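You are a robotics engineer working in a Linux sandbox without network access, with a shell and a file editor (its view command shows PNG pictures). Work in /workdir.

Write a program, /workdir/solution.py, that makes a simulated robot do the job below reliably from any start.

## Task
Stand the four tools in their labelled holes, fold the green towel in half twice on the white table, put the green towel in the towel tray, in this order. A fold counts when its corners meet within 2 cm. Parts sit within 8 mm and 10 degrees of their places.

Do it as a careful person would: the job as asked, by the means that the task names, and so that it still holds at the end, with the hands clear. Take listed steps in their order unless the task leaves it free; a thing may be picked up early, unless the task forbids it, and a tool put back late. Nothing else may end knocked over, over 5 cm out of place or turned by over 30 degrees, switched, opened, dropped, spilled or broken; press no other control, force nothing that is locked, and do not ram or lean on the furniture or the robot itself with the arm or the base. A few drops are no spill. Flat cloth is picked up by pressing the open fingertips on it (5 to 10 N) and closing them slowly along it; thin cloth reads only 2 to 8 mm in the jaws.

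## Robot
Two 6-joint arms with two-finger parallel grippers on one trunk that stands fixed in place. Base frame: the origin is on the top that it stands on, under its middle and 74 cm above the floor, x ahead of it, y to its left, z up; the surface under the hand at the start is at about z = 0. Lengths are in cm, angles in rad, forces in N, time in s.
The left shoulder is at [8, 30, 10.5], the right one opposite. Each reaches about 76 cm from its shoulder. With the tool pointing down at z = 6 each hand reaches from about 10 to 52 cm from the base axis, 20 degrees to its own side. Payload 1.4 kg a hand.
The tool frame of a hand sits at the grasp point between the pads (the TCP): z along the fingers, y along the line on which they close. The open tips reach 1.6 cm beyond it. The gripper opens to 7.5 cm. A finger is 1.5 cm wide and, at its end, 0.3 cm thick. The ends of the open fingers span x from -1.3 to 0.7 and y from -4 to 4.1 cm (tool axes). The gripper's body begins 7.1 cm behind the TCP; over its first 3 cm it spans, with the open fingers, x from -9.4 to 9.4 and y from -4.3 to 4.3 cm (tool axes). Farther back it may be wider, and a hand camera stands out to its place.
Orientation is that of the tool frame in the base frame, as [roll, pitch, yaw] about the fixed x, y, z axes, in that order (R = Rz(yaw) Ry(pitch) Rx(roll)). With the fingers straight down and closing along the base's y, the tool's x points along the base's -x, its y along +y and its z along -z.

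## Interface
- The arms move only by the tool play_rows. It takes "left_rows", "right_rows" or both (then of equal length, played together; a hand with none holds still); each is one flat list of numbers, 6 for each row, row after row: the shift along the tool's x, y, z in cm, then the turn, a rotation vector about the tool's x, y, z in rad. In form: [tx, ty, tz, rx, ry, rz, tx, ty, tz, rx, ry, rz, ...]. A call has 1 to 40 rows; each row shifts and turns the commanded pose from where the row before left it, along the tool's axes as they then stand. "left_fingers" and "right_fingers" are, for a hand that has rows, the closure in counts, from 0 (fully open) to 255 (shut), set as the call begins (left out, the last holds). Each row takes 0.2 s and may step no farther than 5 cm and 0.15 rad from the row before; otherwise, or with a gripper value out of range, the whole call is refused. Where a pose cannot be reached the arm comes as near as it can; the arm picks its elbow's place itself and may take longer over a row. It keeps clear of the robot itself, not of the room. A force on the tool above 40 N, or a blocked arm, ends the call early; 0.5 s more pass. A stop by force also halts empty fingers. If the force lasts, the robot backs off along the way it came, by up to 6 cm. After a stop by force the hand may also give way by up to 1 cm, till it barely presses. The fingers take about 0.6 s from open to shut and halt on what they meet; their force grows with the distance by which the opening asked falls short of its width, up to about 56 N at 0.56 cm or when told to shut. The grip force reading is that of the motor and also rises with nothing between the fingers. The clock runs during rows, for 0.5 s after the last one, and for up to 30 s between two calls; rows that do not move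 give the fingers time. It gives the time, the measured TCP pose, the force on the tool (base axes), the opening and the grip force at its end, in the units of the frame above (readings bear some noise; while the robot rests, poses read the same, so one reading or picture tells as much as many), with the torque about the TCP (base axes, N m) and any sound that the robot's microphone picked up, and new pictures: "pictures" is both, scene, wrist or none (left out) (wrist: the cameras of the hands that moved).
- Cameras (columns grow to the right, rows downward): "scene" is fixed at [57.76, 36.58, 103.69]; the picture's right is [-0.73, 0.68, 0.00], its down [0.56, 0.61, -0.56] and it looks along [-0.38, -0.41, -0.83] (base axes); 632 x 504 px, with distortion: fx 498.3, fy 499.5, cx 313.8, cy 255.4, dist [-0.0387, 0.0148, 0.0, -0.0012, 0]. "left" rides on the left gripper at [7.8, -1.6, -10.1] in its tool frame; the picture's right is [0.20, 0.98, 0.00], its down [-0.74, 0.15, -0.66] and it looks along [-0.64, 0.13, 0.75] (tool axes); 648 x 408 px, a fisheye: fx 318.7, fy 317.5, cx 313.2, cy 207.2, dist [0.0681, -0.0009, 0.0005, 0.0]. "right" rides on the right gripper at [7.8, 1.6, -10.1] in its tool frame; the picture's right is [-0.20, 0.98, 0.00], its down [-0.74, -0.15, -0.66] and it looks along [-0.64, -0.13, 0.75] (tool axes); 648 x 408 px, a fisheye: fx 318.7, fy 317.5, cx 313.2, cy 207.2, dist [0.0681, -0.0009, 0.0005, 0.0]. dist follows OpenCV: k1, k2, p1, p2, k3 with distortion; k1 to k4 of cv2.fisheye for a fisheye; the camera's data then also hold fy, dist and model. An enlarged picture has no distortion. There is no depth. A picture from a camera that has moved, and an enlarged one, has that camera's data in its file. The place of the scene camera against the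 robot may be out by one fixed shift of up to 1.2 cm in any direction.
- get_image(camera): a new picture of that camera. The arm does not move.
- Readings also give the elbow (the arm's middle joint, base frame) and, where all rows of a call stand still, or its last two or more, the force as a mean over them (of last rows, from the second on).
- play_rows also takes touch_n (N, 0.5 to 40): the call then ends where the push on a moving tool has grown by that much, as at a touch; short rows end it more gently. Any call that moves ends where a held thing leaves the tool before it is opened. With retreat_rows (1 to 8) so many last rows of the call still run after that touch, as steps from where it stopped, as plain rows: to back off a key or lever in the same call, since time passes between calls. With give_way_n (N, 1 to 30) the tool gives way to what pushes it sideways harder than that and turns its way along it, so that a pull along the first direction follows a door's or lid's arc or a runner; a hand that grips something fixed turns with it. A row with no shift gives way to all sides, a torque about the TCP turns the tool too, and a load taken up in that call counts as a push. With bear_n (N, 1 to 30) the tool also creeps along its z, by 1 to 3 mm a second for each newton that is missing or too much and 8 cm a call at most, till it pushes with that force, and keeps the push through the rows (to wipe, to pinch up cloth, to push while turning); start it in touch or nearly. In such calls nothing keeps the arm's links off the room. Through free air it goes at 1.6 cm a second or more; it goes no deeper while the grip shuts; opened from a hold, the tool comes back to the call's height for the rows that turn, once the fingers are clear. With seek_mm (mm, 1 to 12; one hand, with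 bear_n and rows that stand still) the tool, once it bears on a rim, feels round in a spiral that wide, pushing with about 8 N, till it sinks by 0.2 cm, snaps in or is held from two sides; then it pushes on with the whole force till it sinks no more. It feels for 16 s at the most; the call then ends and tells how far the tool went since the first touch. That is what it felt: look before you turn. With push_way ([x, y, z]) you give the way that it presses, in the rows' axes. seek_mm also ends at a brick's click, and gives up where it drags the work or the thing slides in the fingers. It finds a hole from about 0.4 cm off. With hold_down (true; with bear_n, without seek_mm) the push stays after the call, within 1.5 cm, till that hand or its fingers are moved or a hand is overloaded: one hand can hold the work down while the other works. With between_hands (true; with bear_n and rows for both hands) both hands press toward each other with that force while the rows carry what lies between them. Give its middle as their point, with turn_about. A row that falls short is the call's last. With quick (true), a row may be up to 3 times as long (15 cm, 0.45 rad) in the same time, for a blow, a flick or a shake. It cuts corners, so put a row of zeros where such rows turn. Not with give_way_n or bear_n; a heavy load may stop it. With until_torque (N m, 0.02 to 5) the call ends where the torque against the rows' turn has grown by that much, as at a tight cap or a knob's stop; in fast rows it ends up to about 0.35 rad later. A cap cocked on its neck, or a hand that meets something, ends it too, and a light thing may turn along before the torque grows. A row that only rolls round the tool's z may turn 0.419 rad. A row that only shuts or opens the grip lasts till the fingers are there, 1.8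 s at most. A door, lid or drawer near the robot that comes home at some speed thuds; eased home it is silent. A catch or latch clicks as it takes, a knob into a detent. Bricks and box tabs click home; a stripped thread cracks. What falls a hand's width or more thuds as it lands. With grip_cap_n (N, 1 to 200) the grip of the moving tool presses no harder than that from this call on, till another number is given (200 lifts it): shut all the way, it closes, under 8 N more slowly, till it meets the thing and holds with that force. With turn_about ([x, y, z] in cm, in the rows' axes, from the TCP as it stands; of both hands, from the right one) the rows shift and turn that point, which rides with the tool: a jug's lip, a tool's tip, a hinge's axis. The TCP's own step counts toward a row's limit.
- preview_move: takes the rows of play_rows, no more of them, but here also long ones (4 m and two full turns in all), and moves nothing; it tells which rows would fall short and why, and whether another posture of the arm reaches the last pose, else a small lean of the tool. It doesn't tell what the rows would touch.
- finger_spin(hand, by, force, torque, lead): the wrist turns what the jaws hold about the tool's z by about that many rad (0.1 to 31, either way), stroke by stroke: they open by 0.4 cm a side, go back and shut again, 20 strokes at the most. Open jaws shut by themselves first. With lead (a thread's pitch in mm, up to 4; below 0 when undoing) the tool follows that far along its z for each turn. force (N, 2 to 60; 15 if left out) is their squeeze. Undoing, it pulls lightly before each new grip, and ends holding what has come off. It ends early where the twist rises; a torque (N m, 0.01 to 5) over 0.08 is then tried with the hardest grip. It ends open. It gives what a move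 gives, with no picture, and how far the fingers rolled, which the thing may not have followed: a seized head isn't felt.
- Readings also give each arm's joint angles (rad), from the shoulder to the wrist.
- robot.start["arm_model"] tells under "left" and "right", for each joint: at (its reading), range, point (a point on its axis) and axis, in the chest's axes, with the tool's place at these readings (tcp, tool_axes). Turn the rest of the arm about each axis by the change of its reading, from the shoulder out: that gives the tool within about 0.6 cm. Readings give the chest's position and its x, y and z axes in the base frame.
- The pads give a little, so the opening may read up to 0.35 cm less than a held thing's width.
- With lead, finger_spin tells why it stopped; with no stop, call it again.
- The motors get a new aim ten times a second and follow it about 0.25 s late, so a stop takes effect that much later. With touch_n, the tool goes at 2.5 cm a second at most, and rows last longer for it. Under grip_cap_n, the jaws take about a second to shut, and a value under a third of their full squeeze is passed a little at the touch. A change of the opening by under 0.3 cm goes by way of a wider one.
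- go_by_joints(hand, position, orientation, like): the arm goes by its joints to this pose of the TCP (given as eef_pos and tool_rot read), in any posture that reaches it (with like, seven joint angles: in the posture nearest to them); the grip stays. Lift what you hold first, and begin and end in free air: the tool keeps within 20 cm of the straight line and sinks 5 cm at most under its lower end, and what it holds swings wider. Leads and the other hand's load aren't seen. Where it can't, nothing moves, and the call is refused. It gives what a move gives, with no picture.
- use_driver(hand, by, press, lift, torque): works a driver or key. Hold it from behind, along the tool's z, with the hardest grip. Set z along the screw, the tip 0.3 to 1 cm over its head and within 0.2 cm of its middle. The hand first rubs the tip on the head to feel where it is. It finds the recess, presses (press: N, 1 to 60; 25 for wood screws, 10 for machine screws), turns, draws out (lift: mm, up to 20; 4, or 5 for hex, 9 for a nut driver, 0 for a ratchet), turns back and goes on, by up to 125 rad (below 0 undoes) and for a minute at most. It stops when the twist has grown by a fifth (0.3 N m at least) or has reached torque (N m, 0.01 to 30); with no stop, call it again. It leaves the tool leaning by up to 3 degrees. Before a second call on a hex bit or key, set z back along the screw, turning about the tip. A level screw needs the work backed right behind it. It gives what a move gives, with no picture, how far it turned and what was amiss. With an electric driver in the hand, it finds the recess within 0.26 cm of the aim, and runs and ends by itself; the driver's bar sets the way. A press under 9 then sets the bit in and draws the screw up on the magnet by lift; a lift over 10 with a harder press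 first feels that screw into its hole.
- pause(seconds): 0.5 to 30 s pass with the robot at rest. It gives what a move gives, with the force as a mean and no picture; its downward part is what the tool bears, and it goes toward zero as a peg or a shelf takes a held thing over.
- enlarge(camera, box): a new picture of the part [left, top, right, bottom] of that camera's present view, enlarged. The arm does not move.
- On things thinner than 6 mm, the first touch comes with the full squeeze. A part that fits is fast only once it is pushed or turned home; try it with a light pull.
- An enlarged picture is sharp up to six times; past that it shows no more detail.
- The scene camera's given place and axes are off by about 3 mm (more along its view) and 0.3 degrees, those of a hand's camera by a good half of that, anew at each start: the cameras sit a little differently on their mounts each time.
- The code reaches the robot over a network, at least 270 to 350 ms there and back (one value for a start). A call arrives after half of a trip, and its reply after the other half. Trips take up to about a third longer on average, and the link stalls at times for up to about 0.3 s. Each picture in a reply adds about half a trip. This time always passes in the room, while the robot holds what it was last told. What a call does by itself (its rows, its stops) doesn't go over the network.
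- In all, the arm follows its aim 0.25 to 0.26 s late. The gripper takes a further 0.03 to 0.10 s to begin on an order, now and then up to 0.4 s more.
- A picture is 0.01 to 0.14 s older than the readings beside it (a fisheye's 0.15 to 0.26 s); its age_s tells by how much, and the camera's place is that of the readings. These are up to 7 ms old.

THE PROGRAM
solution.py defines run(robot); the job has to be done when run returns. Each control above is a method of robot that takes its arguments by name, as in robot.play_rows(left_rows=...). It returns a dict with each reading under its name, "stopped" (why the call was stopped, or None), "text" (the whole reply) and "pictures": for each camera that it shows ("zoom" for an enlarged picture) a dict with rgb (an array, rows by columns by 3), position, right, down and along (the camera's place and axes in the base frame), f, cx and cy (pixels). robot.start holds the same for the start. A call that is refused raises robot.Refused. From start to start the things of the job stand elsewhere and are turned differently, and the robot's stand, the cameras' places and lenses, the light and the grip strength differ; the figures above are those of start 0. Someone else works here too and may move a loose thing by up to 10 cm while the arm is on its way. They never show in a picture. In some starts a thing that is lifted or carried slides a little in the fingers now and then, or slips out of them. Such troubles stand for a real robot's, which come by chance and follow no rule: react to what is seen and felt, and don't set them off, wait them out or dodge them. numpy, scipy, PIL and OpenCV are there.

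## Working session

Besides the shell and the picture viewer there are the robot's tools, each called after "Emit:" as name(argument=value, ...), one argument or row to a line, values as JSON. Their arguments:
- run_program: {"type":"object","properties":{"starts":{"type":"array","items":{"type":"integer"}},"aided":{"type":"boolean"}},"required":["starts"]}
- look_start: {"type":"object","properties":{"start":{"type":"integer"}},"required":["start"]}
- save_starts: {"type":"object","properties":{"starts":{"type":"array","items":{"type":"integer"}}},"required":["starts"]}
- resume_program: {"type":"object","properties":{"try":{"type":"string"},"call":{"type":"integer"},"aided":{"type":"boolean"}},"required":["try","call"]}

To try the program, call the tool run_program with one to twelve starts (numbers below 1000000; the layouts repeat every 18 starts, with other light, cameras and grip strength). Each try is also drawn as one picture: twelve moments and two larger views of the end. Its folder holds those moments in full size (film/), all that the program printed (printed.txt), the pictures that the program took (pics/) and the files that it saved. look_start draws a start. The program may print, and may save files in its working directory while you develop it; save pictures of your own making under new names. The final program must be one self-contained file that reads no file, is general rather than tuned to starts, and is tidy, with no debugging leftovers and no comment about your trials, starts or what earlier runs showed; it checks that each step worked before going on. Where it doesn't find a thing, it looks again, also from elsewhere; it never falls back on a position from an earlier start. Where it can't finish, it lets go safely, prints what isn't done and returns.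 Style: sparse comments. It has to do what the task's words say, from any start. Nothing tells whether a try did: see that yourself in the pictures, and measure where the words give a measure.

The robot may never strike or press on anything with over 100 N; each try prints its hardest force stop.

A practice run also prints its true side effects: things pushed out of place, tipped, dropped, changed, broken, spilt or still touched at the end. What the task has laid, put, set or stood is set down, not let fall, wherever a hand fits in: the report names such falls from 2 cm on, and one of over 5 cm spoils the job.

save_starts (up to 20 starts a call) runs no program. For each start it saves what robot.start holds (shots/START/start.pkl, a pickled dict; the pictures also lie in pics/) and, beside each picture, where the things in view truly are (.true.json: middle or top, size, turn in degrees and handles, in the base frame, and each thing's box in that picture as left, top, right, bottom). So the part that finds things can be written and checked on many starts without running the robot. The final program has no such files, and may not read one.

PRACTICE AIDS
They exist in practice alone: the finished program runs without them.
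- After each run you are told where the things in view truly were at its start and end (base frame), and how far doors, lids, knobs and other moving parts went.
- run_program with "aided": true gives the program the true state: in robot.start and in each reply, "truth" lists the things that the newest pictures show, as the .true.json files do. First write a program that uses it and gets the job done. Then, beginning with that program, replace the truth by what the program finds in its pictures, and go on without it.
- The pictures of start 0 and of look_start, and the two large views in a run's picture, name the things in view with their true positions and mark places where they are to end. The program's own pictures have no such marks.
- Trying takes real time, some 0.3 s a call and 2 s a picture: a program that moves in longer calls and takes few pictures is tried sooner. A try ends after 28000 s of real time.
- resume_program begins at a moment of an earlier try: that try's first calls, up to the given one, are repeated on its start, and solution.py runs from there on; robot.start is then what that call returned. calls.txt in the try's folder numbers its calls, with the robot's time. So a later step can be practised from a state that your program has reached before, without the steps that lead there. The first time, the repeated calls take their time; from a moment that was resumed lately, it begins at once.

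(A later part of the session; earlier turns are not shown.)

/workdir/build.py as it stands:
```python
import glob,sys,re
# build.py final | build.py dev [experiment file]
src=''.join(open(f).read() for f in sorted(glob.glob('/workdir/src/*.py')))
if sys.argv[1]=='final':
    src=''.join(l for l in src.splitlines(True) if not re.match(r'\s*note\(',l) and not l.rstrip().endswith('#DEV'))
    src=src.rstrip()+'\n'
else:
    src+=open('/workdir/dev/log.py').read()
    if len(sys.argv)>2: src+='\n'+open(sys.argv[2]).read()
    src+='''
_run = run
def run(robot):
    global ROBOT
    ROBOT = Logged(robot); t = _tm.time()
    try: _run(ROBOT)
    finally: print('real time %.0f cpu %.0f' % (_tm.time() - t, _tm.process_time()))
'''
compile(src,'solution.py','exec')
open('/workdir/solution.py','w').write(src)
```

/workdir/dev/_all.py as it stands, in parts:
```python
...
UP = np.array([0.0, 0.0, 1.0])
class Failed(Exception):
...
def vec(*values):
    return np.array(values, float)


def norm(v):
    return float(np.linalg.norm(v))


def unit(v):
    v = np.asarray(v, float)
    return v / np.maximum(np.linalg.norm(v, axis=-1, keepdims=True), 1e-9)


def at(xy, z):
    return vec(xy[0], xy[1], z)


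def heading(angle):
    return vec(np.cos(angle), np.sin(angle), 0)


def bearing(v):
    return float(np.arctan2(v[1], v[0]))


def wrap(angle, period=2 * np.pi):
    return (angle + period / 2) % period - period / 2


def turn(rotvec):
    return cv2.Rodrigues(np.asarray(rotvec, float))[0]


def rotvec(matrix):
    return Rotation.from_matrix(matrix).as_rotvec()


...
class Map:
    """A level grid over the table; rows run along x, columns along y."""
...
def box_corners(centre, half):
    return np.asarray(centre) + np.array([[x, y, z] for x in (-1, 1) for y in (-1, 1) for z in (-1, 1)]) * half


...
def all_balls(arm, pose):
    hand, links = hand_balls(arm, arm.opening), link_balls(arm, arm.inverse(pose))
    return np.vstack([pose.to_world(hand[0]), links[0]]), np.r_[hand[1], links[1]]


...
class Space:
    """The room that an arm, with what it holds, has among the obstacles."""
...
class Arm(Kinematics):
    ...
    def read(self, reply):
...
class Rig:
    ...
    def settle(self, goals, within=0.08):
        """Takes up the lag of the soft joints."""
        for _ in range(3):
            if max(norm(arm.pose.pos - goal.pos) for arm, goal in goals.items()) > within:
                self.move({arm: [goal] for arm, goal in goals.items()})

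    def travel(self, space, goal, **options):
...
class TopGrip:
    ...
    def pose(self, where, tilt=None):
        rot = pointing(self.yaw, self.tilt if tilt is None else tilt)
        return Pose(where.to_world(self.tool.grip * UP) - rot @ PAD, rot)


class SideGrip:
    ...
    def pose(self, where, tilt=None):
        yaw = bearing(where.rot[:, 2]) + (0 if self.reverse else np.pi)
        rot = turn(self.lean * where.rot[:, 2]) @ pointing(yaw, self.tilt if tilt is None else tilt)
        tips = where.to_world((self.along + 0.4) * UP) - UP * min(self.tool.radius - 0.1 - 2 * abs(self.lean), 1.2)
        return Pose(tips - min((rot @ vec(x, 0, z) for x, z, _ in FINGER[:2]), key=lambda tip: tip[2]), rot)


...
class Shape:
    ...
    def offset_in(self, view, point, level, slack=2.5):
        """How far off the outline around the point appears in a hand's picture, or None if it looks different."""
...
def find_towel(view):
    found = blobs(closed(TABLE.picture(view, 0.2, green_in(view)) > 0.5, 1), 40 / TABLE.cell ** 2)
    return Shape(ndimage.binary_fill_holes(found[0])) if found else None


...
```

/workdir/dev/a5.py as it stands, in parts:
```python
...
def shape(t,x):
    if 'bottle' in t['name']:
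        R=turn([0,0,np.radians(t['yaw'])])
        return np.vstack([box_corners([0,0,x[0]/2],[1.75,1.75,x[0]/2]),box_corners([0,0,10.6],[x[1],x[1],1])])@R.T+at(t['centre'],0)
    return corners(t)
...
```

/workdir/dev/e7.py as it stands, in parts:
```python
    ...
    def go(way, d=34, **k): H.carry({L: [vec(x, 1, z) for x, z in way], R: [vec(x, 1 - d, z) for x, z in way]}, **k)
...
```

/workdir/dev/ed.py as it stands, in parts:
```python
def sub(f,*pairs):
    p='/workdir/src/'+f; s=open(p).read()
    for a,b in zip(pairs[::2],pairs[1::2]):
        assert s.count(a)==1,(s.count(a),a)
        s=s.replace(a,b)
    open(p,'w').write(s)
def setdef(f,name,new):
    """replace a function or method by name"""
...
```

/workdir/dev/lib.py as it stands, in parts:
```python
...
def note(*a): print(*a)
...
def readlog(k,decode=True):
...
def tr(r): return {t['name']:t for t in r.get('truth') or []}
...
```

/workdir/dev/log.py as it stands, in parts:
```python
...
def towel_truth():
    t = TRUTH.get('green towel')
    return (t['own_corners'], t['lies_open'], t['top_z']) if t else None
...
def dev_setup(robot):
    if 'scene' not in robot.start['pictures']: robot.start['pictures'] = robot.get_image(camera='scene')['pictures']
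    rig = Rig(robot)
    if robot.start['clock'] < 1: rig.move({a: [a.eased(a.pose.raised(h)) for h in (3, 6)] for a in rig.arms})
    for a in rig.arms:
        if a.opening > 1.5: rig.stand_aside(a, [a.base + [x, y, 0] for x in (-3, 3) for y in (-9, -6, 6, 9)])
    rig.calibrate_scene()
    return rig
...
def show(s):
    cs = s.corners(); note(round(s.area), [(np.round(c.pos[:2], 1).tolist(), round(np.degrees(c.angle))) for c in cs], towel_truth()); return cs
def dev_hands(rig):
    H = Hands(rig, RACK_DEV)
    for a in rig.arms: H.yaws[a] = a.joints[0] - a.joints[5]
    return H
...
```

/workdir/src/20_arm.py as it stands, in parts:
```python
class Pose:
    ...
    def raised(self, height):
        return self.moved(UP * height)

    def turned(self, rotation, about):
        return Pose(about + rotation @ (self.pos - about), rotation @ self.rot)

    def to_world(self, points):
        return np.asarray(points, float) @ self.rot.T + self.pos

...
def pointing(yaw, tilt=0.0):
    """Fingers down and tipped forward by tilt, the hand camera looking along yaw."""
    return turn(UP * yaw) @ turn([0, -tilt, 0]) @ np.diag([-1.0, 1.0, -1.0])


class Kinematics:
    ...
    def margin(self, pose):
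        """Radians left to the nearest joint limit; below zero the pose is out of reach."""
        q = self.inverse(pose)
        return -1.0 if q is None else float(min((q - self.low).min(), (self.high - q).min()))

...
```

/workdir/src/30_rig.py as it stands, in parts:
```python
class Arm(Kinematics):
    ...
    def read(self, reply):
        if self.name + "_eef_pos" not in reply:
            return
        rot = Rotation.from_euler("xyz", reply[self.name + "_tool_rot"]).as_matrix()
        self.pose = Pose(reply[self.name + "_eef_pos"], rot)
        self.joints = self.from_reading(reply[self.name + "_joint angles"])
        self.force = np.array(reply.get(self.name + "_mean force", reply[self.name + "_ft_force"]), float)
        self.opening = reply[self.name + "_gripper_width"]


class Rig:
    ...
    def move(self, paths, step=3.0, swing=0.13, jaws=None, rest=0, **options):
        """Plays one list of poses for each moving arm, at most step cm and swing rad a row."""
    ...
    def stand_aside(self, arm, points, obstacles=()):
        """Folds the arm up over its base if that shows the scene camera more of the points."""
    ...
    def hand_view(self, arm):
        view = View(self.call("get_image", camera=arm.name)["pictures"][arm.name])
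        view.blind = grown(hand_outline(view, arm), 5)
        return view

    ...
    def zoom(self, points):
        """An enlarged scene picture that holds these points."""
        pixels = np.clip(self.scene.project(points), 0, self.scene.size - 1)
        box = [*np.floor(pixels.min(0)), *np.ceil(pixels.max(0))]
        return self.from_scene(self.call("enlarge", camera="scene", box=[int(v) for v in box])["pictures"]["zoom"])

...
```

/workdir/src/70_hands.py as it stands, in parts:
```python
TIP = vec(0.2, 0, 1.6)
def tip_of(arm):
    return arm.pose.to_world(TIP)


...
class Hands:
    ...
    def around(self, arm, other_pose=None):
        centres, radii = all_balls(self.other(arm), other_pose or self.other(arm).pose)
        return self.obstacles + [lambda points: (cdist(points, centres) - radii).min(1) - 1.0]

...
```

```bash
cd /workdir; ls runs; ls runs/019_start4/pics; cat dev/lib.py dev/ed.py m.py; python3 m.py v/m.png 3 0.6 runs/019_start4/pics/*zoom.png
```

```text
002_start4
003_start4
004_start1
005_start4
005_start7
005_start9
006_start13
006_start3
006_start4
006_start7
006_start8
006_start9
007_start4
008_start4
009_start4
010_start4
011_start4
012_start4
013_start4
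014_start4
015_start4
016_start4
017_start4
018_start4
019_start4
257_scene.json
257_scene.png
258_scene.json
258_scene.png
261_zoom.json
261_zoom.png
264_zoom.json
264_zoom.png
268_zoom.json
268_zoom.png
271_zoom.json
271_zoom.png
274_zoom.json
274_zoom.png
278_zoom.json
278_zoom.png
279_left.json
279_left.png
280_right.json
280_right.png
283_left.json
283_left.png
284_right.json
284_right.png
286_zoom.json
286_zoom.png
import glob,pickle,json,os,sys
_src=''.join(open(f).read() for f in sorted(glob.glob('/workdir/src/*.py')))
exec(compile(_src,'/workdir/dev/_all.py','exec'))
open('/workdir/dev/_all.py','w').write(_src)
np.set_printoptions(precision=2,suppress=True,linewidth=200)
def load(s): return pickle.load(open(f'/workdir/shots/{s}/start.pkl','rb'))
def truth(s,cam='scene'): return {t['name']:t for t in json.load(open(f'/workdir/shots/{s}/pics/000_{cam}.true.json'))['things']}
def pic(path):
    d=json.load(open(path[:-4]+'.json')); d['rgb']=cv2.imread(path)[:,:,::-1].copy(); return d
def save(name,rgb): cv2.imwrite('/workdir/v/'+name+'.png',rgb[:,:,::-1] if rgb.ndim==3 else rgb)
def tile(ims,cols):
    ims=[i if i.ndim==3 else np.dstack([i]*3) for i in ims]
    h=max(i.shape[0] for i in ims); w=max(i.shape[1] for i in ims)
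    ims=[cv2.copyMakeBorder(i,0,h-i.shape[0],0,w-i.shape[1],0) for i in ims]
    while len(ims)%cols: ims.append(np.zeros_like(ims[0]))
    return np.vstack([np.hstack(ims[i:i+cols]) for i in range(0,len(ims),cols)])
def poly(im,px,col=(255,0,0),closed=True,th=1):
    cv2.polylines(im,[np.round(np.clip(px,-3000,3000)*16).astype(np.int32)],closed,col,th,cv2.LINE_AA,4)
def note(*a): print(*a)
def rundir(k): return glob.glob('/workdir/runs/%03d_*'%k)[0] if isinstance(k,int) else '/workdir/runs/%03d_start%d'%k
def readlog(k,decode=True):
    out=[]
    with open(rundir(k)+'/log.pkl','rb') as f:
        while True:
            try: e=pickle.load(f)
            except Exception: break
            if decode:
                for p in e[3]['pictures'].values(): p['rgb']=cv2.imdecode(p['rgb'],1)
            out.append(e)
    return out
def tr(r): return {t['name']:t for t in r.get('truth') or []}
def label(im,s): cv2.putText(im,str(s),(4,16),0,0.55,(255,0,0),2); return im
def hview(L,n,side='right'):
    v=View(L[n][3]['pictures'][side]); m=n
    while side+'_eef_pos' not in L[m][3]: m-=1
    arm=Arm(side,L[0][3]); arm.read(L[m][3]); o=arm.opening
    v.blind=grown(np.any([v.covered_by(arm.pose.to_world(p)) for p in [finger_points(o,1),finger_points(o,-1),PALM]],0),5)
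    return v,arm
def crop(v,pts,draw,scale=3,pad=25,mask=None):
    px=v.project(pts); lo=np.maximum(px.min(0)-pad,0).astype(int); hi=np.minimum(px.max(0)+pad,v.size).astype(int)
    im=v.rgb[lo[1]:hi[1],lo[0]:hi[0]]; im=np.clip(im*(190/np.percentile(v.rgb,90)),0,255).astype(np.uint8)
    im=cv2.resize(im,None,fx=scale,fy=scale,interpolation=cv2.INTER_CUBIC)
    if mask is not None:
        m=cv2.resize(mask[lo[1]:hi[1],lo[0]:hi[0]].astype(np.uint8),None,fx=scale,fy=scale,interpolation=cv2.INTER_NEAREST)
        cv2.drawContours(im,cv2.findContours(m,cv2.RETR_LIST,cv2.CHAIN_APPROX_NONE)[0],-1,(0,255,0),1)
    for p in draw: poly(im,(cv2.convexHull(v.project(p).astype(np.float32))[:,0]-lo+0.5)*scale-0.5,(0,0,255))
    return im
class Fake:
    """kinematics only"""
    def __init__(s,d):
        s.start=d; s.arms={n:Arm(n,d) for n in ('left','right')}; s.rows=0; s.worst=9
    def get_image(s,camera): return {'pictures':s.start['pictures']}
    def play_rows(s,**k):
        r={'stopped':None}
        for n,a in s.arms.items():
            for row in np.reshape(k.get(n+'_rows',[]),(-1,6)):
                a.pose=Pose(a.pose.to_world(row[:3]),a.pose.rot@turn(row[3:])); s.rows+=1; s.worst=min(s.worst,a.margin(a.pose))
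            if n+'_fingers' in k: a.opening=7.5*(1-k[n+'_fingers']/255)
            q=np.zeros(7); q[a.USED]=a.inverse(a.pose)*a.sign+a.ZERO
            r.update({n+'_eef_pos':a.pose.pos,n+'_tool_rot':Rotation.from_matrix(a.pose.rot).as_euler('xyz'),n+'_joint angles':q,n+'_ft_force':[0,0,0],n+'_gripper_width':a.opening})
        return r
VERBOSE = False
def sub(f,*pairs):
    p='/workdir/src/'+f; s=open(p).read()
    for a,b in zip(pairs[::2],pairs[1::2]):
        assert s.count(a)==1,(s.count(a),a)
        s=s.replace(a,b)
    open(p,'w').write(s)
def setdef(f,name,new):
    """replace a function or method by name"""
    import re
    p='/workdir/src/'+f; L=open(p).read().split('\n')
    idx=[i for i,l in enumerate(L) if re.match(r'\s*(def|class) '+name+r'\b',l)]; assert len(idx)==1,(name,idx)
    i=idx[0]; ind=len(L[i])-len(L[i].lstrip()); j=i+1
    while j<len(L) and (not L[j].strip() or len(L[j])-len(L[j].lstrip())>ind): j+=1
    while not L[j-1].strip(): j-=1
    if not new.strip():
        while not L[i-1].strip() and i>0: i-=1
    L[i:j]=new.strip('\n').split('\n') if new.strip() else []
    open(p,'w').write('\n'.join(L))
import sys,cv2,numpy as np
# usage: m.py out cols scale files...
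out,cols,sc=sys.argv[1],int(sys.argv[2]),float(sys.argv[3])
ims=[]
for f in sys.argv[4:]:
    im=cv2.imread(f)
    if im is None: continue
    im=cv2.resize(im,None,fx=sc,fy=sc,interpolation=cv2.INTER_AREA if sc<1 else cv2.INTER_CUBIC)
    p=f.split('/')
    cv2.putText(im,(p[1][4:]+' ' if p[0]=='runs' else '')+p[-1][:-4],(4,14),0,0.45,(0,0,255),1)
    ims.append(im)
h=max(i.shape[0] for i in ims); w=max(i.shape[1] for i in ims)
ims=[cv2.copyMakeBorder(i,0,h-i.shape[0],0,w-i.shape[1],0) for i in ims]
while len(ims)%cols: ims.append(np.zeros_like(ims[0]))
cv2.imwrite(out,np.vstack([np.hstack(ims[i:i+cols]) for i in range(0,len(ims),cols)]))
```

View /workdir/v/m.png

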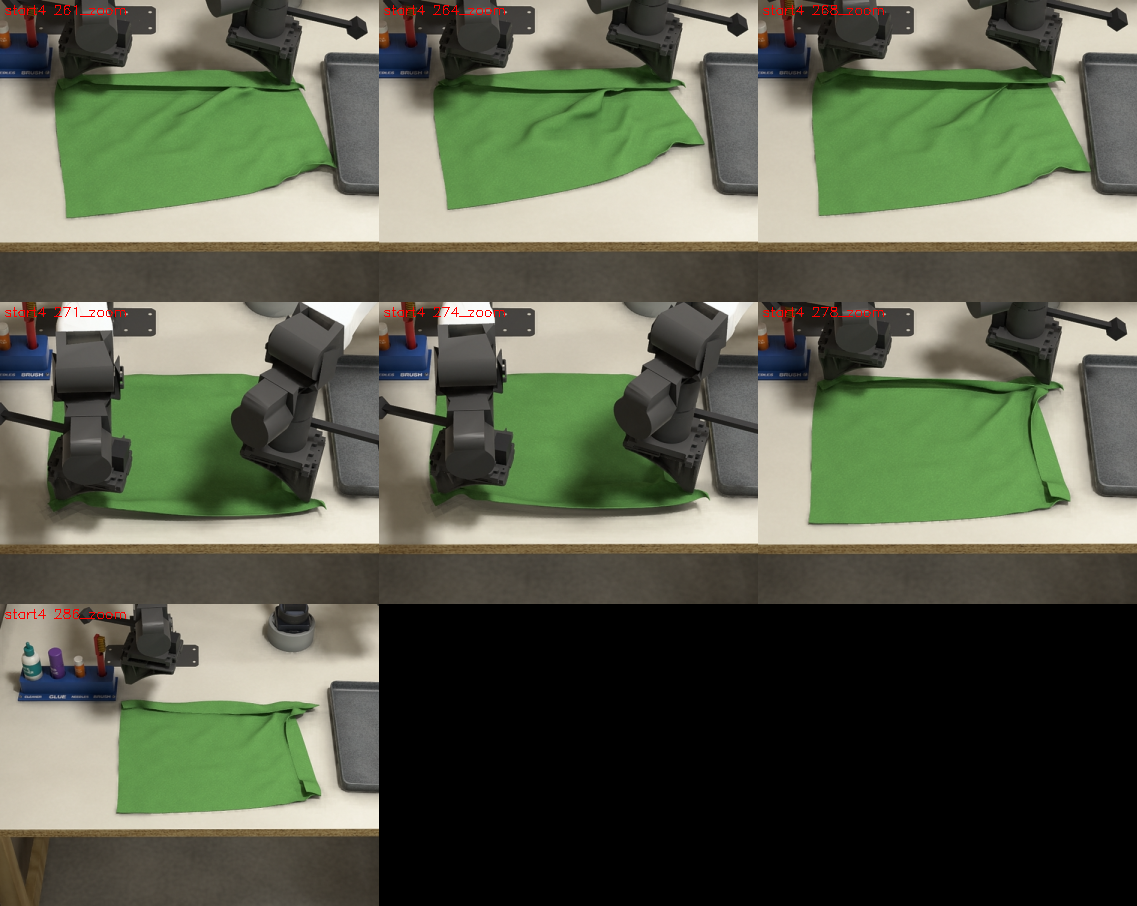

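View /workdir/start0/pics/000_scene.png

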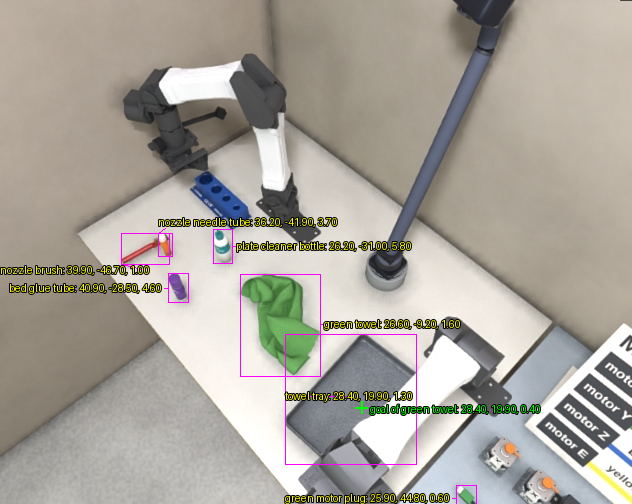

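```bash
cd /workdir; ls runs/018_start4/pics/*.png | tail -8; tail -12 runs/018_start4/calls.txt | cut -c1-150; python3 - <<'E'
exec(open('dev/lib.py').read())
L=readlog((18,4),False)
print(json.dumps(tr(L[-1][3])['green towel']))
print(L[-1][3]['text'][:1500])
E
python3 m.py v/m.png 2 1.0 runs/019_start4/pics/279_left.png runs/019_start4/pics/284_right.png $(ls runs/018_start4/pics/*zoom.png | tail -2)
```

```text
runs/018_start4/pics/248_left.png
runs/018_start4/pics/256_zoom.png
runs/018_start4/pics/258_zoom.png
runs/018_start4/pics/259_left.png
runs/018_start4/pics/260_right.png
runs/018_start4/pics/263_left.png
runs/018_start4/pics/264_right.png
runs/018_start4/pics/268_zoom.png
212 469.2 s enlarge
213 475.2 s play_rows
214 475.5 s enlarge
215 476.1 s get_image
216 476.6 s get_image
217 478.6 s play_rows
218 480.2 s play_rows
219 480.6 s get_image
220 481.1 s get_image
221 486.2 s play_rows
222 490.4 s play_rows
223 490.8 s enlarge
{"name": "green towel", "centre": [32.9, -15.7, 0.5], "corners": [[47.2, -34.7, 0.1], [46.6, 3.7, 0.5], [23.4, 2.4, 0.4], [19.2, -33.2, 0.1]], "top_z": 2.9, "own_corners": [[19.2, -33.2, 0.1], [47.2, -34.7, 0.1], [46.6, 3.7, 0.5], [24.9, -0.1, 0.1]], "lies_open": 0.87}
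1.92 times; it has an f, cx and cy of its own
```

View /workdir/v/m.png

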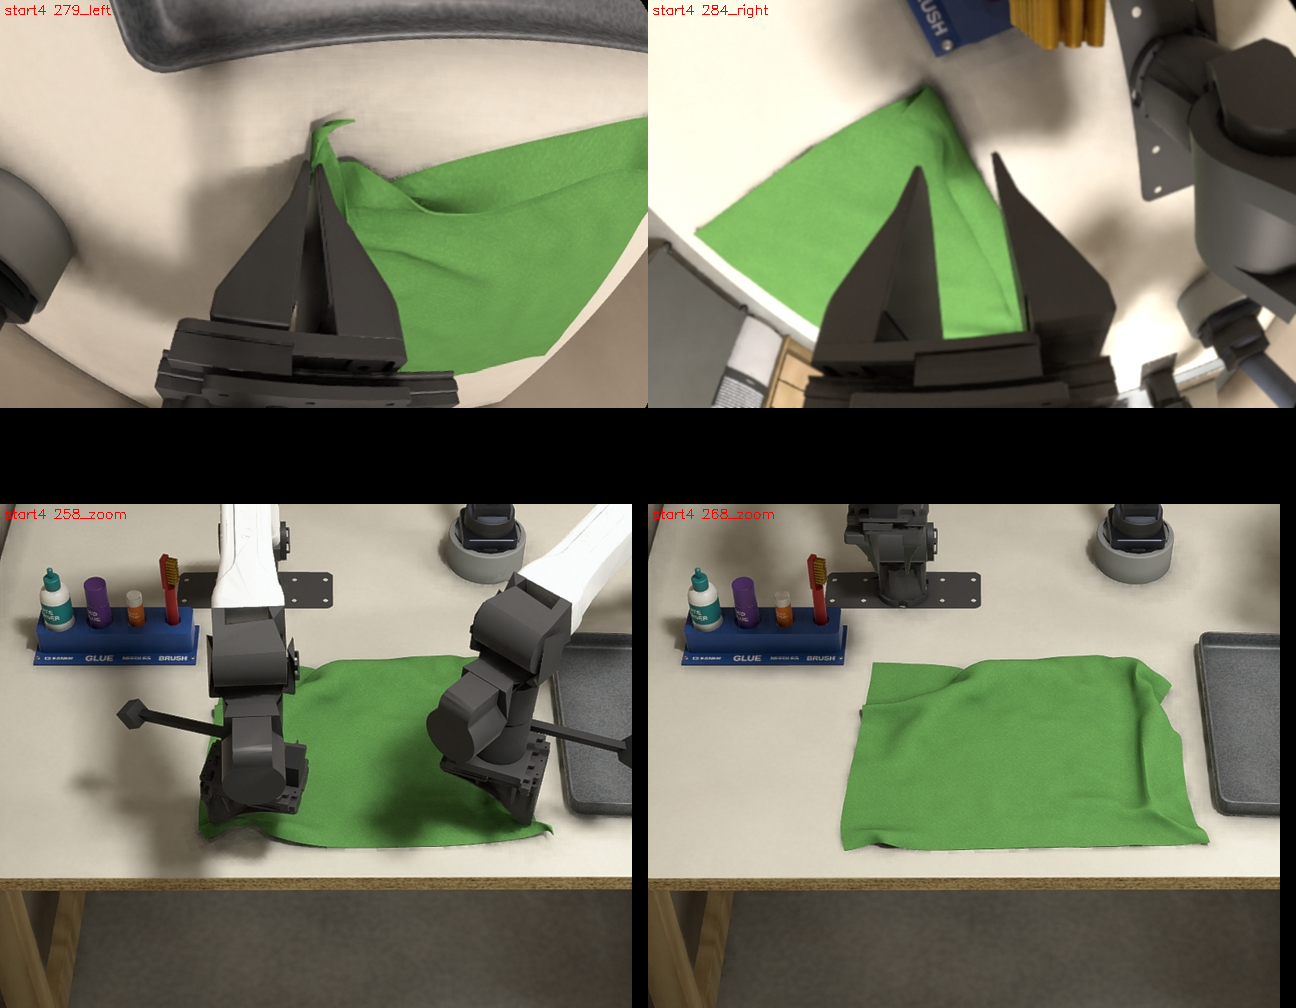

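```bash
cd /workdir
cat > dev/e8.py <<'E'
def run(robot):
    rig = dev_setup(robot); L, R = rig.arms; H = dev_hands(rig)
    for arm, point, yaw in ((R, vec(36, -47, 0), 0.9), (L, vec(13, -8, 0), -1.2)):
        rot0 = pointing(yaw)
        rig.travel(Space(arm, H.around(arm)), Pose(point + 8 * UP, rot0), jaws=7.5)
        for jaws, lean in ((7.5, -0.1), (7.5, 0), (7.5, 0.1), (3, -0.1), (3, 0), (3, 0.1), (0, 0)):
            rot = turn(lean * heading(yaw)) @ rot0
            goal = Pose(point + 1.2 * UP - rot @ TIP, rot); down = (-UP @ rot).tolist()
            rig.go(arm, goal, jaws=jaws, step=1.2, rest=2); rig.settle({arm: goal}, 0.2)
            def rep(name, r):
                e = np.degrees(rotvec(arm.pose.rot @ rot0.T))
                tq = np.array(r[arm.name + '_torque']) @ heading(yaw) if r else 0
                print('%s j%.0f %+.1f %-7s t%.1f lean %+.2f pitch %+.2f' % (arm.name, jaws, np.degrees(lean), name, ROBOT.clock, e @ heading(yaw), e @ heading(yaw + np.pi / 2)), tip_of(arm) - point, arm.force, 'tq %.2f' % tq)
            rep('free', None)
            rep('b8', rig.go(arm, arm.pose, rest=10, bear_n=8, push_way=down))
            rep('b22', rig.go(arm, arm.pose, rest=8, bear_n=22, push_way=down))
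            rep('b8', rig.go(arm, arm.pose, rest=8, bear_n=8, push_way=down))
            rep('give', rig.go(arm, arm.pose, rest=12, bear_n=15, give_way_n=8, push_way=down))
            rig.go(arm, arm.pose.raised(5), step=1.2)
        rig.go(arm, arm.pose.raised(5), step=1.2)
E
python3 build.py dev dev/e8.py
```

```text
(no output)
```

Emit:
resume_program(
  try="018_start4",
  call=223,
  aided=true,
)

```text
start 4: the program ran to its end; ended at 740 s after 109 calls; force stops 0; side effects: none; picture: runs/020_start4/film.png
truly, at the start (base frame, cm): plate cleaner bottle middle [26.1, -28.1, 5.8], turned 116.0 degrees; bed glue tube middle [33.8, -38.1, 4.6], turned 105.0 degrees; nozzle needle tube middle [26.3, -47.2, 3.7], turned 93.0 degrees; nozzle brush middle [32.8, -53.0, 1.0], turned -110.0 degrees; green towel middle [26.6, -9.2, 1.6], its own corners [[21.3, -13.7, 0.1], [30.3, -19.5, 1.0], [28.5, 3.7, 0.1], [23.9, 1.1, 0.1]], 24% lying open; white table top [15.5, -14.0, 0.0], turned -90.0 degrees; tray top [30.0, 16.4, 0.4], turned 87.0 degrees; red motor plug middle [35.3, 43.8, 0.6], turned -180.0 degrees; towel tray middle [30.0, 16.4, 1.3], turned 87.0 degrees; blue motor plug middle [40.0, 48.8, 0.6], turned -180.0 degrees; green motor plug middle [25.9, 44.8, 0.6], turned -180.0 degrees; yellow motor plug middle [30.6, 49.8, 0.6], turned -180.0 degrees
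truly, at the end (base frame, cm): plate cleaner bottle middle [15.6, -53.2, 6.2], turned 45.0 degrees; bed glue tube middle [15.5, -48.3, 5.0], turned 55.0 degrees; nozzle needle tube middle [15.6, -43.8, 4.1], turned 63.0 degrees; nozzle brush middle [15.4, -39.3, 6.9], turned -17.0 degrees; green towel middle [32.9, -15.7, 0.5], its own corners [[19.2, -33.2, 0.1], [47.2, -34.7, 0.1], [46.6, 3.7, 0.5], [24.9, -0.1, 0.1]], 87% lying open; white table top [15.5, -14.0, 0.0], turned -90.0 degrees; tray top [30.0, 16.4, 0.4], turned 87.0 degrees; towel tray middle [30.0, 16.4, 1.3], turned 87.0 degrees
.15] tq 0.01
left j8 +5.7 free    t656.2 lean +5.99 pitch +0.14 [0.04 0.03 1.05] [0.06 0.44 0.48] tq 0.00
left j8 +5.7 b8      t659.2 lean +5.99 pitch +0.51 [0.04 0.04 0.75] [ 0.79 -1.92  6.54] tq -0.26
left j8 +5.7 b22     t661.9 lean +5.02 pitch -0.81 [-0.05  0.03  0.5 ] [ 1.08 -1.76 15.84] tq -0.57
left j8 +5.7 b8      t664.6 lean +5.02 pitch -0.81 [-0.05  0.04  0.55] [ 0.76  2.55 11.53] tq -0.44
left j8 +5.7 give    t668.1 lean +4.39 pitch -0.70 [-0.06  0.02  0.48] [ 0.8   1.14 15.  ] tq -0.51
left j3 -5.7 free    t672.8 lean -5.71 pitch -0.29 [-0.04 -0.02  1.23] [-0.1 -1.6  0.7] tq 0.00
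left j3 -5.7 b8      t675.8 lean -5.76 pitch -0.98 [ 0.04 -0.2   0.5 ] [ 0.38 -2.28  5.49] tq 0.17
left j3 -5.7 b22     t678.4 lean -5.99 pitch -2.02 [ 0.01 -0.23  0.36] [ 0.53 -2.5  16.51] tq 0.37
left j3 -5.7 b8      t681.1 lean -5.99 pitch -2.02 [-0.02 -0.21  0.42] [-0.25  0.03 11.87] tq 0.23
left j3 -5.7 give    t684.6 lean -5.99 pitch -2.13 [-0.03 -0.21  0.39] [ 0.03 -0.83 14.71] tq 0.32
left j3 +0.0 free    t690.3 lean +0.38 pitch +0.00 [0.14 0.01 1.1 ] [ 1.5 -5.8  0.2] tq 0.00
left j3 +0.0 b8      t693.4 lean +0.21 pitch -0.69 [ 0.08 -0.06  0.35] [ 0.91 -2.48  5.19] tq -0.10
left j3 +0.0 b22     t696.1 lean -0.09 pitch -1.60 [ 0.04 -0.08  0.2 ] [ 1.53 -2.44 16.41] tq -0.18
left j3 +0.0 b8      t698.7 lean -0.09 pitch -1.72 [ 0.06 -0.07  0.24] [ 0.81 -0.09 11.82] tq -0.12
left j3 +0.0 give    t702.2 lean -0.09 pitch -1.72 [ 0.05 -0.08  0.21] [ 0.88 -0.78 15.05] tq -0.16
left j3 +5.7 free    t708.7 lean +5.59 pitch -0.55 [ 0.11 -0.17  1.47] [ 0.3 -4.5  0.7] tq 0.00
left j3 +5.7 b8      t711.8 lean +5.59 pitch -0.96 [-0.01 -0.29  0.47] [ 0.57 -1.69  4.89] tq -0.12
left j3 +5.7 b22     t714.5 lean +5.31 pitch -1.99 [-0.02 -0.32  0.31] [ 0.53 -2.78 16.4 ] tq -0.24
left j3 +5.7 b8      t717.2 lean +5.31 pitch -2.00 [-0.01 -0.3   0.39] [ 0.34 -0.41 12.11] tq -0.13
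left j3 +5.7 give    t720.6 lean +5.31 pitch -2.00 [-0.02 -0.31  0.35] [ 0.34 -0.54 14.74] tq -0.25
left j0 +0.0 free    t724.1 lean +0.43 pitch +0.23 [-0.13 -0.    1.1 ] [ 0.26 -1.47  0.68] tq 0.00
left j0 +0.0 b8      t727.2 lean +0.43 pitch +0.12 [-0.1  -0.01  0.34] [ 0.29 -2.11  6.19] tq 0.01
left j0 +0.0 b22     t729.9 lean -0.03 pitch -1.09 [-0.14 -0.02  0.17] [ 0.53 -2.36 16.55] tq 0.06
left j0 +0.0 b8      t732.5 lean -0.03 pitch -1.09 [-0.14 -0.02  0.24] [-0.17  0.46 12.16] tq -0.02
left j0 +0.0 give    t736.0 lean -0.03 pitch -1.09 [-0.14 -0.02  0.21] [ 0.09 -0.88 14.92] tq 0.01
real time 229 cpu 1
```

```bash
cd /workdir; grep -v give runs/020_start4/printed.txt | head -42
```

```text
[1 0s] route 0 0 0 1.967
[3 493s] scene shift [ 0.3  -0.03  0.34] [True, True]
[3 493s] route 0 0 0 3.052
right j8 -5.7 free    t500.4 lean -5.82 pitch -0.12 [ 0.09 -0.06  1.17] [ 0.9 -1.4 -0.3] tq 0.00
right j8 -5.7 b8      t503.4 lean -6.34 pitch -0.29 [ 0.13 -0.04  0.37] [0.54 0.07 5.61] tq 0.35
right j8 -5.7 b22     t506.1 lean -6.85 pitch +0.41 [ 0.08 -0.13  0.31] [ 0.73  1.56 18.92] tq 0.94
right j8 -5.7 b8      t508.7 lean -6.91 pitch +0.41 [ 0.11 -0.15  0.38] [-0.24  1.19 12.24] tq 0.44
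right j8 +0.0 free    t516.7 lean +0.21 pitch -0.23 [-0.05 -0.06  1.14] [-1.  1.  0.] tq 0.00
right j8 +0.0 b8      t519.9 lean -0.15 pitch -0.17 [ 0.1  -0.11  0.02] [-0.48  0.91  4.94] tq -0.31
right j8 +0.0 b22     t522.5 lean -0.89 pitch +0.57 [ 0.09 -0.14 -0.17] [-1.6   3.63 17.82] tq -0.64
right j8 +0.0 b8      t525.2 lean -0.78 pitch +0.57 [ 0.07 -0.12 -0.09] [-2.08  3.64 12.57] tq -0.38
right j8 +5.7 free    t533.2 lean +5.71 pitch -0.12 [0.09 0.04 1.22] [-0.3  0.7 -0.1] tq 0.00
right j8 +5.7 b8      t536.3 lean +5.36 pitch -0.18 [ 0.23 -0.05  0.34] [0.64 0.55 5.72] tq -0.27
right j8 +5.7 b22     t538.9 lean +4.62 pitch +0.28 [ 0.24 -0.1   0.15] [ 0.28  2.39 17.32] tq -0.56
right j8 +5.7 b8      t541.6 lean +4.62 pitch +0.29 [ 0.23 -0.08  0.25] [-0.89  2.65 12.29] tq -0.37
right j3 -5.7 free    t549.6 lean -5.71 pitch -0.13 [0.04 0.05 1.28] [ 2.1 -1.5  0.6] tq 0.00
right j3 -5.7 b8      t552.7 lean -6.39 pitch +0.12 [0.14 0.05 0.18] [0.14 0.25 4.84] tq 0.23
right j3 -5.7 b22     t555.3 lean -7.08 pitch +0.98 [ 0.08 -0.1   0.09] [-0.2   2.73 18.72] tq 0.48
right j3 -5.7 b8      t558.0 lean -7.19 pitch +1.04 [ 0.1  -0.06  0.2 ] [-0.85  2.78 12.17] tq 0.22
right j3 +0.0 free    t566.9 lean -0.09 pitch -0.17 [ 0.04 -0.    1.24] [ 0.3 -0.7  0.5] tq 0.00
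right j3 +0.0 b8      t570.0 lean -0.09 pitch +0.23 [ 0.   -0.01  0.  ] [0.05 0.53 5.33] tq -0.06
right j3 +0.0 b22     t572.6 lean -0.78 pitch +0.92 [-0.   -0.09 -0.17] [-0.18  2.86 17.83] tq -0.19
right j3 +0.0 b8      t575.3 lean -0.78 pitch +0.92 [-0.01 -0.05 -0.09] [-0.98  2.95 12.39] tq -0.16
right j3 +5.7 free    t583.2 lean +5.59 pitch -0.23 [0.05 0.04 1.28] [ 0.4 -0.3  1.1] tq 0.00
right j3 +5.7 b8      t586.3 lean +5.19 pitch -0.29 [ 0.21 -0.04  0.12] [0.81 0.36 5.21] tq -0.10
right j3 +5.7 b22     t588.9 lean +4.50 pitch +0.23 [ 0.21 -0.04 -0.07] [ 1.34  1.79 17.38] tq -0.22
right j3 +5.7 b8      t591.7 lean +4.39 pitch +0.23 [ 0.2  -0.03  0.02] [-0.04  1.8  12.27] tq -0.15
right j0 +0.0 free    t599.5 lean +0.09 pitch -0.40 [-0.05  0.04  1.26] [-1.8  0.   0.2] tq 0.00
right j0 +0.0 b8      t602.6 lean -0.61 pitch -0.17 [ 0.11 -0.05 -0.03] [0.56 0.13 5.03] tq 0.03
right j0 +0.0 b22     t605.2 lean -1.52 pitch +0.92 [ 0.02 -0.13 -0.18] [ 0.49  1.93 17.97] tq 0.17
right j0 +0.0 b8      t607.9 lean -1.52 pitch +0.92 [ 0.02 -0.12 -0.08] [-0.42  1.91 12.31] tq 0.04
[55 615s] route 0 0 0 2.234
left j8 -5.7 free    t624.6 lean -5.71 pitch +0.01 [-0.05  0.01  1.19] [ 0.9 -4.4  0.3] tq 0.00
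left j8 -5.7 b8      t627.7 lean -5.71 pitch -0.57 [0.03 0.02 0.71] [ 0.28 -2.05  5.62] tq 0.31
left j8 -5.7 b22     t630.3 lean -5.31 pitch -1.60 [0.02 0.03 0.52] [-0.34 -2.54 16.55] tq 0.71
left j8 -5.7 b8      t633.0 lean -5.31 pitch -1.60 [0.06 0.04 0.58] [-1.46  0.44 12.05] tq 0.43
left j8 +0.0 free    t641.1 lean -0.02 pitch +0.29 [-0.07 -0.08  1.04] [ 0.2 -1.5  0.1] tq 0.00
left j8 +0.0 b8      t644.1 lean -0.21 pitch -0.29 [-0.03 -0.19  0.34] [ 0.95 -1.95  5.72] tq -0.18
left j8 +0.0 b22     t646.8 lean -0.49 pitch -1.20 [-0.06 -0.22  0.17] [ 0.63 -2.83 16.43] tq 0.17
left j8 +0.0 b8      t649.4 lean -0.49 pitch -1.26 [-0.07 -0.22  0.26] [ 0.53 -0.31 11.64] tq 0.03
left j8 +5.7 free    t656.2 lean +5.99 pitch +0.14 [0.04 0.03 1.05] [0.06 0.44 0.48] tq 0.00
left j8 +5.7 b8      t659.2 lean +5.99 pitch +0.51 [0.04 0.04 0.75] [ 0.79 -1.92  6.54] tq -0.26
```

```bash
cd /workdir
python3 - <<'E'
exec(open('dev/ed.py').read())
setdef('20_arm.py','eased','''
    def eased(self, pose, spare=0.05, pivot=(0, 0, 0), level=(0, 0, 0)):
        """The pose, tipped outward just enough to be within reach and little along the direction to be kept level."""
        outward = heading(bearing(pose.to_world(-self.WRIST_TO_TCP) - self.base))
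        axis = unit(np.cross(outward - 0.6 * (outward @ level) * np.asarray(level), UP))
        for angle in np.arange(0, 1.9, 0.035):
            tipped = pose.turned(turn(axis * angle), pose.to_world(pivot))
            if self.margin(tipped) >= spare:
                return tipped
        return None
''')
sub('30_rig.py','''        self.opening = reply''','''        self.torque = np.array(reply[self.name + "_torque"], float)
        self.opening = reply''')
E
cat > src/70_hands.py <<'E'
TIP = vec(0.2, 0, 1.6)
PINCH_JAWS, PINCH_PRESS_N, EMPTY = 3.0, 8, 0.1


def tip_of(arm):
    return arm.pose.to_world(TIP)


def upright_hand(point, yaw, lean=0.0):
    rot = turn(lean * heading(yaw)) @ pointing(yaw)
    return Pose(point - rot @ TIP, rot)


def reaching(arm, point, yaw):
    """The hand with its fingertips at the point, tipped outward as far as it has to be; None if out of reach."""
    outward = bearing(point - arm.base)
    pose = upright_hand(point, outward + np.clip(wrap(yaw - outward), -1.9, 1.9))
    return arm.eased(pose, 0.06, TIP, heading(yaw)) or arm.eased(pose, 0.06, TIP)


class Hands:
    """Pinches, moves and releases cloth. A pinch raises a ridge that runs along the hand's yaw."""

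    def __init__(self, rig, obstacles):
        self.rig, self.obstacles = rig, obstacles
        self.levels, self.yaws = dict.fromkeys(rig.arms, 0.0), dict.fromkeys(rig.arms, 0.0)

    def other(self, arm):
        return self.rig.left if arm is self.rig.right else self.rig.right

    def around(self, arm):
        centres, radii = all_balls(self.other(arm), self.other(arm).pose)
        return self.obstacles + [lambda points: (cdist(points, centres) - radii).min(1) - 1.0]

    def pinch(self, shape, spots, jaws=PINCH_JAWS, press=PINCH_PRESS_N, lean=0.0):
        rig, aims = self.rig, {}
        for arm, (point, yaw) in spots.items():
            self.yaws[arm] = yaw
            rig.travel(Space(arm, self.around(arm), max(jaws, arm.opening)), reaching(arm, point + 5 * UP, yaw), jaws=jaws, rest=1)
        for arm, (point, yaw) in spots.items():
            offset = shape.offset_in(rig.hand_view(arm), point, self.levels[arm] + 0.1)
            if offset is None:
                raise Failed("the towel is no longer as it was")
            aims[arm] = upright_hand(at(point + offset, self.levels[arm] + 1.2), yaw, lean)
        rig.move({arm: [aim] for arm, aim in aims.items()}, step=1.2)
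        rig.settle(aims, 0.2)
        self.stay(spots, rest=10, bear_n=press)
        for arm in spots:
            self.levels[arm] = np.clip(tip_of(arm)[2] - 0.15, -1.2, 1.2)
            note("touch", arm.name, arm.pose.pos - aims[arm].pos, arm.force, arm.torque @ heading(self.yaws[arm]))
        self.stay(spots, rest=6, bear_n=press, jaws=0, grip_cap_n=7)
        self.stay(spots, rest=1, jaws=0, grip_cap_n=200)
        rig.move({arm: [arm.pose.raised(3.5)] for arm in spots}, step=1.2)
        note("pinched", [(arm.opening, tip_of(arm)) for arm in spots], towel_truth())

    def stay(self, arms, **options):
        return self.rig.move({arm: [arm.pose] for arm in arms}, **options)

    def carry(self, tracks, yaws=None, step=2.0, **options):
        """Moves the fingertips through the points in step with each other, turning the hands to the yaws on the way."""
        tracks = {arm: np.array([tip_of(arm), *points]) for arm, points in tracks.items()}
        run = np.r_[0, np.cumsum(np.max([np.linalg.norm(np.diff(t, axis=0), axis=1) for t in tracks.values()], 0))]
        marks = np.linspace(0, run[-1], int(run[-1] / step) + 2)[1:]
        paths = {}
        for arm, track in tracks.items():
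            points = np.transpose([np.interp(marks, run, axis) for axis in track.T])
            turns = np.interp(marks, run[[0, -1]], [self.yaws[arm], (yaws or self.yaws)[arm]])
            paths[arm], self.yaws[arm] = [reaching(arm, *way) for way in zip(points, turns)], turns[-1]
            if not all(paths[arm]):
                raise Failed(f"the {arm.name} hand cannot reach far enough")
        return self.rig.move(paths, step=1.5 * step, **options)

    def lay(self, ends, yaws, way, drop):
        """Lets the cloth hang, drop cm long, and draws it down onto the table along way until the hands are at ends."""
        profile = [(drop + 4, drop + 2), (drop - 5, drop - 4), (3, 3), (0, 0.5)]
        tracks = {arm: [at(end - back * way, self.levels[arm] + height) for back, height in profile]
                  for arm, end in ends.items()}
        self.carry({arm: [tip_of(arm) + 0.3 * drop * UP, track[0]] for arm, track in tracks.items()}, yaws, rest=3)
        note("hanging", [(arm.opening, tip_of(arm)) for arm in ends], towel_truth())
        if VERBOSE: self.rig.zoom(box_corners([33, -18, 14], [20, 28, 14]))  #DEV
        self.carry({arm: track[1:] for arm, track in tracks.items()})
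        note("laid", [(arm.opening, tip_of(arm)) for arm in ends], towel_truth())

    def release(self, *arms):
        self.stay(arms, jaws=PINCH_JAWS, rest=2)
        self.carry({arm: [tip_of(arm) + 6 * UP] for arm in arms})

    def look(self, arms=None):
        for arm in self.rig.arms if arms is None else arms:
            self.rig.stand_aside(arm, Map([18, -54], [50, 6], 5.0).points(), self.around(arm))
        return find_towel(self.rig.zoom(box_corners([32, -22, 0], [20, 32, 0])))


E
cat > dev/e9.py <<'E'
VERBOSE = True
def run(robot):
    rig = dev_setup(robot); L, R = rig.arms; H = dev_hands(rig)
    note(H.yaws, tip_of(L), tip_of(R), L.opening, R.opening)
    H.lay({L: vec(41, 2, 0), R: vec(44, -40.5, 0)}, H.yaws, heading(0.05), 21)
    H.release(L, R)
    s = H.look(); show(s)
    rig.travel(Space(R, H.around(R)), reaching(R, vec(28, -19, 10), 0.4), rest=2)
    rig.hand_view(R)
E
python3 build.py dev dev/e9.py
```

```text
(no output)
```

Emit:
resume_program(
  try="014_start4",
  call=196,
  aided=true,
)

```text
start 4: the program ran to its end; ended at 465 s after 12 calls; force stops 0; side effects: none; picture: runs/021_start4/film.png
truly, at the start (base frame, cm): plate cleaner bottle middle [26.1, -28.1, 5.8], turned 116.0 degrees; bed glue tube middle [33.8, -38.1, 4.6], turned 105.0 degrees; nozzle needle tube middle [26.3, -47.2, 3.7], turned 93.0 degrees; nozzle brush middle [32.8, -53.0, 1.0], turned -110.0 degrees; green towel middle [26.6, -9.2, 1.6], its own corners [[21.3, -13.7, 0.1], [30.3, -19.5, 1.0], [28.5, 3.7, 0.1], [23.9, 1.1, 0.1]], 24% lying open; white table top [15.5, -14.0, 0.0], turned -90.0 degrees; tray top [30.0, 16.4, 0.4], turned 87.0 degrees; red motor plug middle [35.3, 43.8, 0.6], turned -180.0 degrees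; towel tray middle [30.0, 16.4, 1.3], turned 87.0 degrees; blue motor plug middle [40.0, 48.8, 0.6], turned -180.0 degrees; green motor plug middle [25.9, 44.8, 0.6], turned -180.0 degrees; yellow motor plug middle [30.6, 49.8, 0.6], turned -180.0 degrees
truly, at the end (base frame, cm): plate cleaner bottle middle [15.6, -53.2, 6.2], turned 45.0 degrees; bed glue tube middle [15.5, -48.3, 5.0], turned 55.0 degrees; nozzle needle tube middle [15.6, -43.8, 4.1], turned 63.0 degrees; nozzle brush middle [15.4, -39.3, 6.9], turned -17.0 degrees; green towel middle [37.5, -19.9, 0.5], its own corners [[22.2, -27.3, 0.1], [45.6, -42.3, 0.1], [22.6, -15.9, 0.1], [42.4, 3.7, 1.9]], 56% lying open; white table top [15.5, -14.0, 0.0], turned -90.0 degrees; tray top [30.0, 16.4, 0.4], turned 87.0 degrees; towel tray middle [30.0, 16.4, 1.3], turned 87.0 degrees; green motor plug middle [25.9, 44.8, 0.6], turned -180.0 degrees; red motor plug middle [35.3, 43.8, 0.6], turned -180.0 degrees; yellow motor plug middle [30.6, 49.8, 0.6], turned -180.0 degrees; blue motor plug middle [40.0, 48.8, 0.6], turned -180.0 degrees
[2 0s] scene shift [0.17 0.04 0.18] [True, True]
[2 0s] {<<run_path>.Arm object at 0x7f61a43be3c0>: np.float64(-0.5780000000000001), <<run_path>.Arm object at 0x7f61a43b34d0>: np.float64(0.38099999999999995)} [21.65  2.26  0.68] [ 27.03 -41.29   1.33] 0.17 0.17
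[3 444s] hanging [(0.17, array([16.09,  0.59, 22.65])), (0.17, array([ 18.94, -41.75,  22.62]))] ([[18.7, -25.9, 0.5], [18.8, -43.8, 22.2], [20.9, -14.8, 0.1], [16.2, 2.5, 20.3]], 0.19, 23.4)
[5 448s] laid [(0.17, array([40.76,  1.81,  1.15])), (0.17, array([ 43.83, -41.13,   1.31]))] ([[22.1, -27.4, 0.1], [43.6, -42.8, 0.1], [22.6, -15.9, 0.1], [41.7, 3.3, 1.2]], 0.56, 3.1)
[7 452s] route 0 0 0 4.16
[8 456s] route 0 0 0 2.551
[10 460s] 618 [([22.7, -27.2], 94), ([45.3, -41.9], 91), ([41.4, 3.9], 55), ([23.1, -15.7], 100)] ([[22.2, -27.3, 0.1], [45.6, -42.3, 0.1], [22.6, -15.9, 0.1], [42.4, 3.7, 1.9]], 0.56, 2.5)
[10 460s] route 0 0 0 2.849
real time 53 cpu 1
```

```bash
cd /workdir; python3 m.py v/m.png 3 0.85 runs/021_start4/pics/*zoom.png runs/021_start4/pics/*right.png
```

```text
(no output)
```

View /workdir/v/m.png

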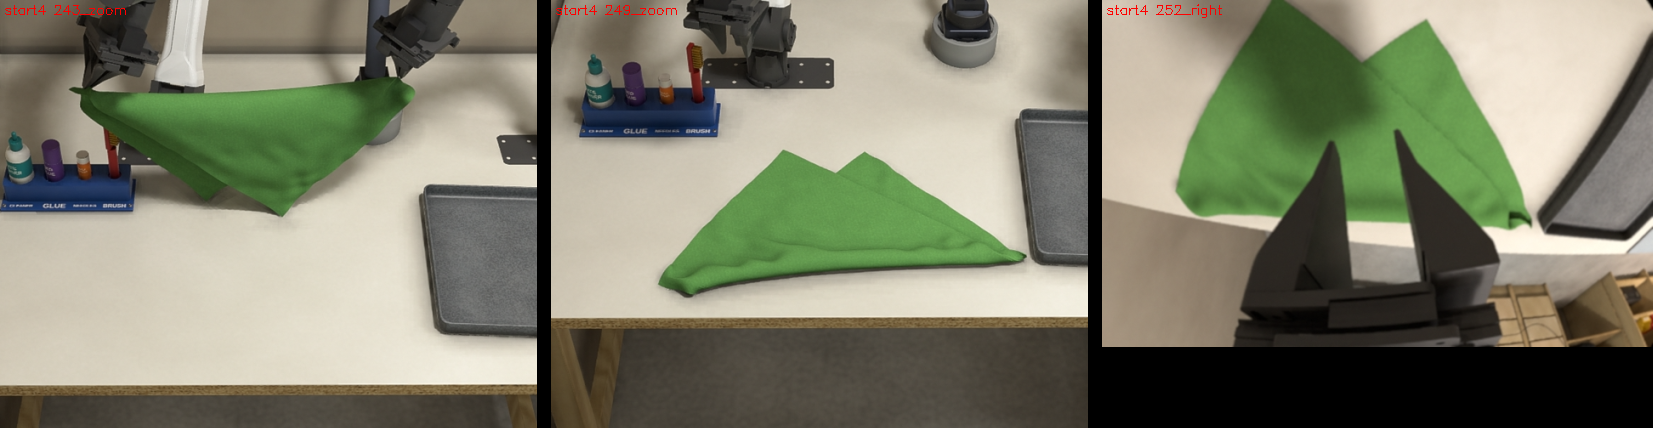

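```bash
cd /workdir; tail -4 runs/021_start4/calls.txt; cat > dev/e10.py <<'E'
VERBOSE = True
def spread(H, s, a, b, ins_a, ins_b, hem=2.2):
    L, R = H.rig.arms
    along = unit(b - a); inward = np.cross(UP, along)
    pa, pb = a + ins_a[0] * along + ins_a[1] * inward, b - ins_b[0] * along + ins_b[1] * inward
    H.pinch(s, {L: (pa, bearing(along)), R: (pb, bearing(-along))})
    d = norm(pa - pb) + 0.3
    y = 2.5 - ins_a[0]
    H.lay({L: vec(20.5, y, 0), R: vec(21.5, y - d, 0)}, {L: -1.54, R: 1.6}, heading(np.pi + 0.03), 25)
    H.release(L, R)
    s = H.look(); return s, show(s)
def run(robot):
    rig = dev_setup(robot); L, R = rig.arms; H = dev_hands(rig)
    s = H.look(); cs = show(s)
    near = lambda p: min(cs, key=lambda c: norm(c.pos[:2] - p)).pos
    s, cs = spread(H, s, near([41, 4]), near([22, -27]), (3.5, 0.7), (3, 2.2))
    s, cs = spread(H, s, near([18, 3]), near([19, -36]), (6, 2.2), (6, 2.2))
E
python3 build.py dev dev/e10.py
```

```text
205 460.1 s play_rows
206 460.5 s enlarge
207 464.0 s play_rows
208 464.4 s get_image
```

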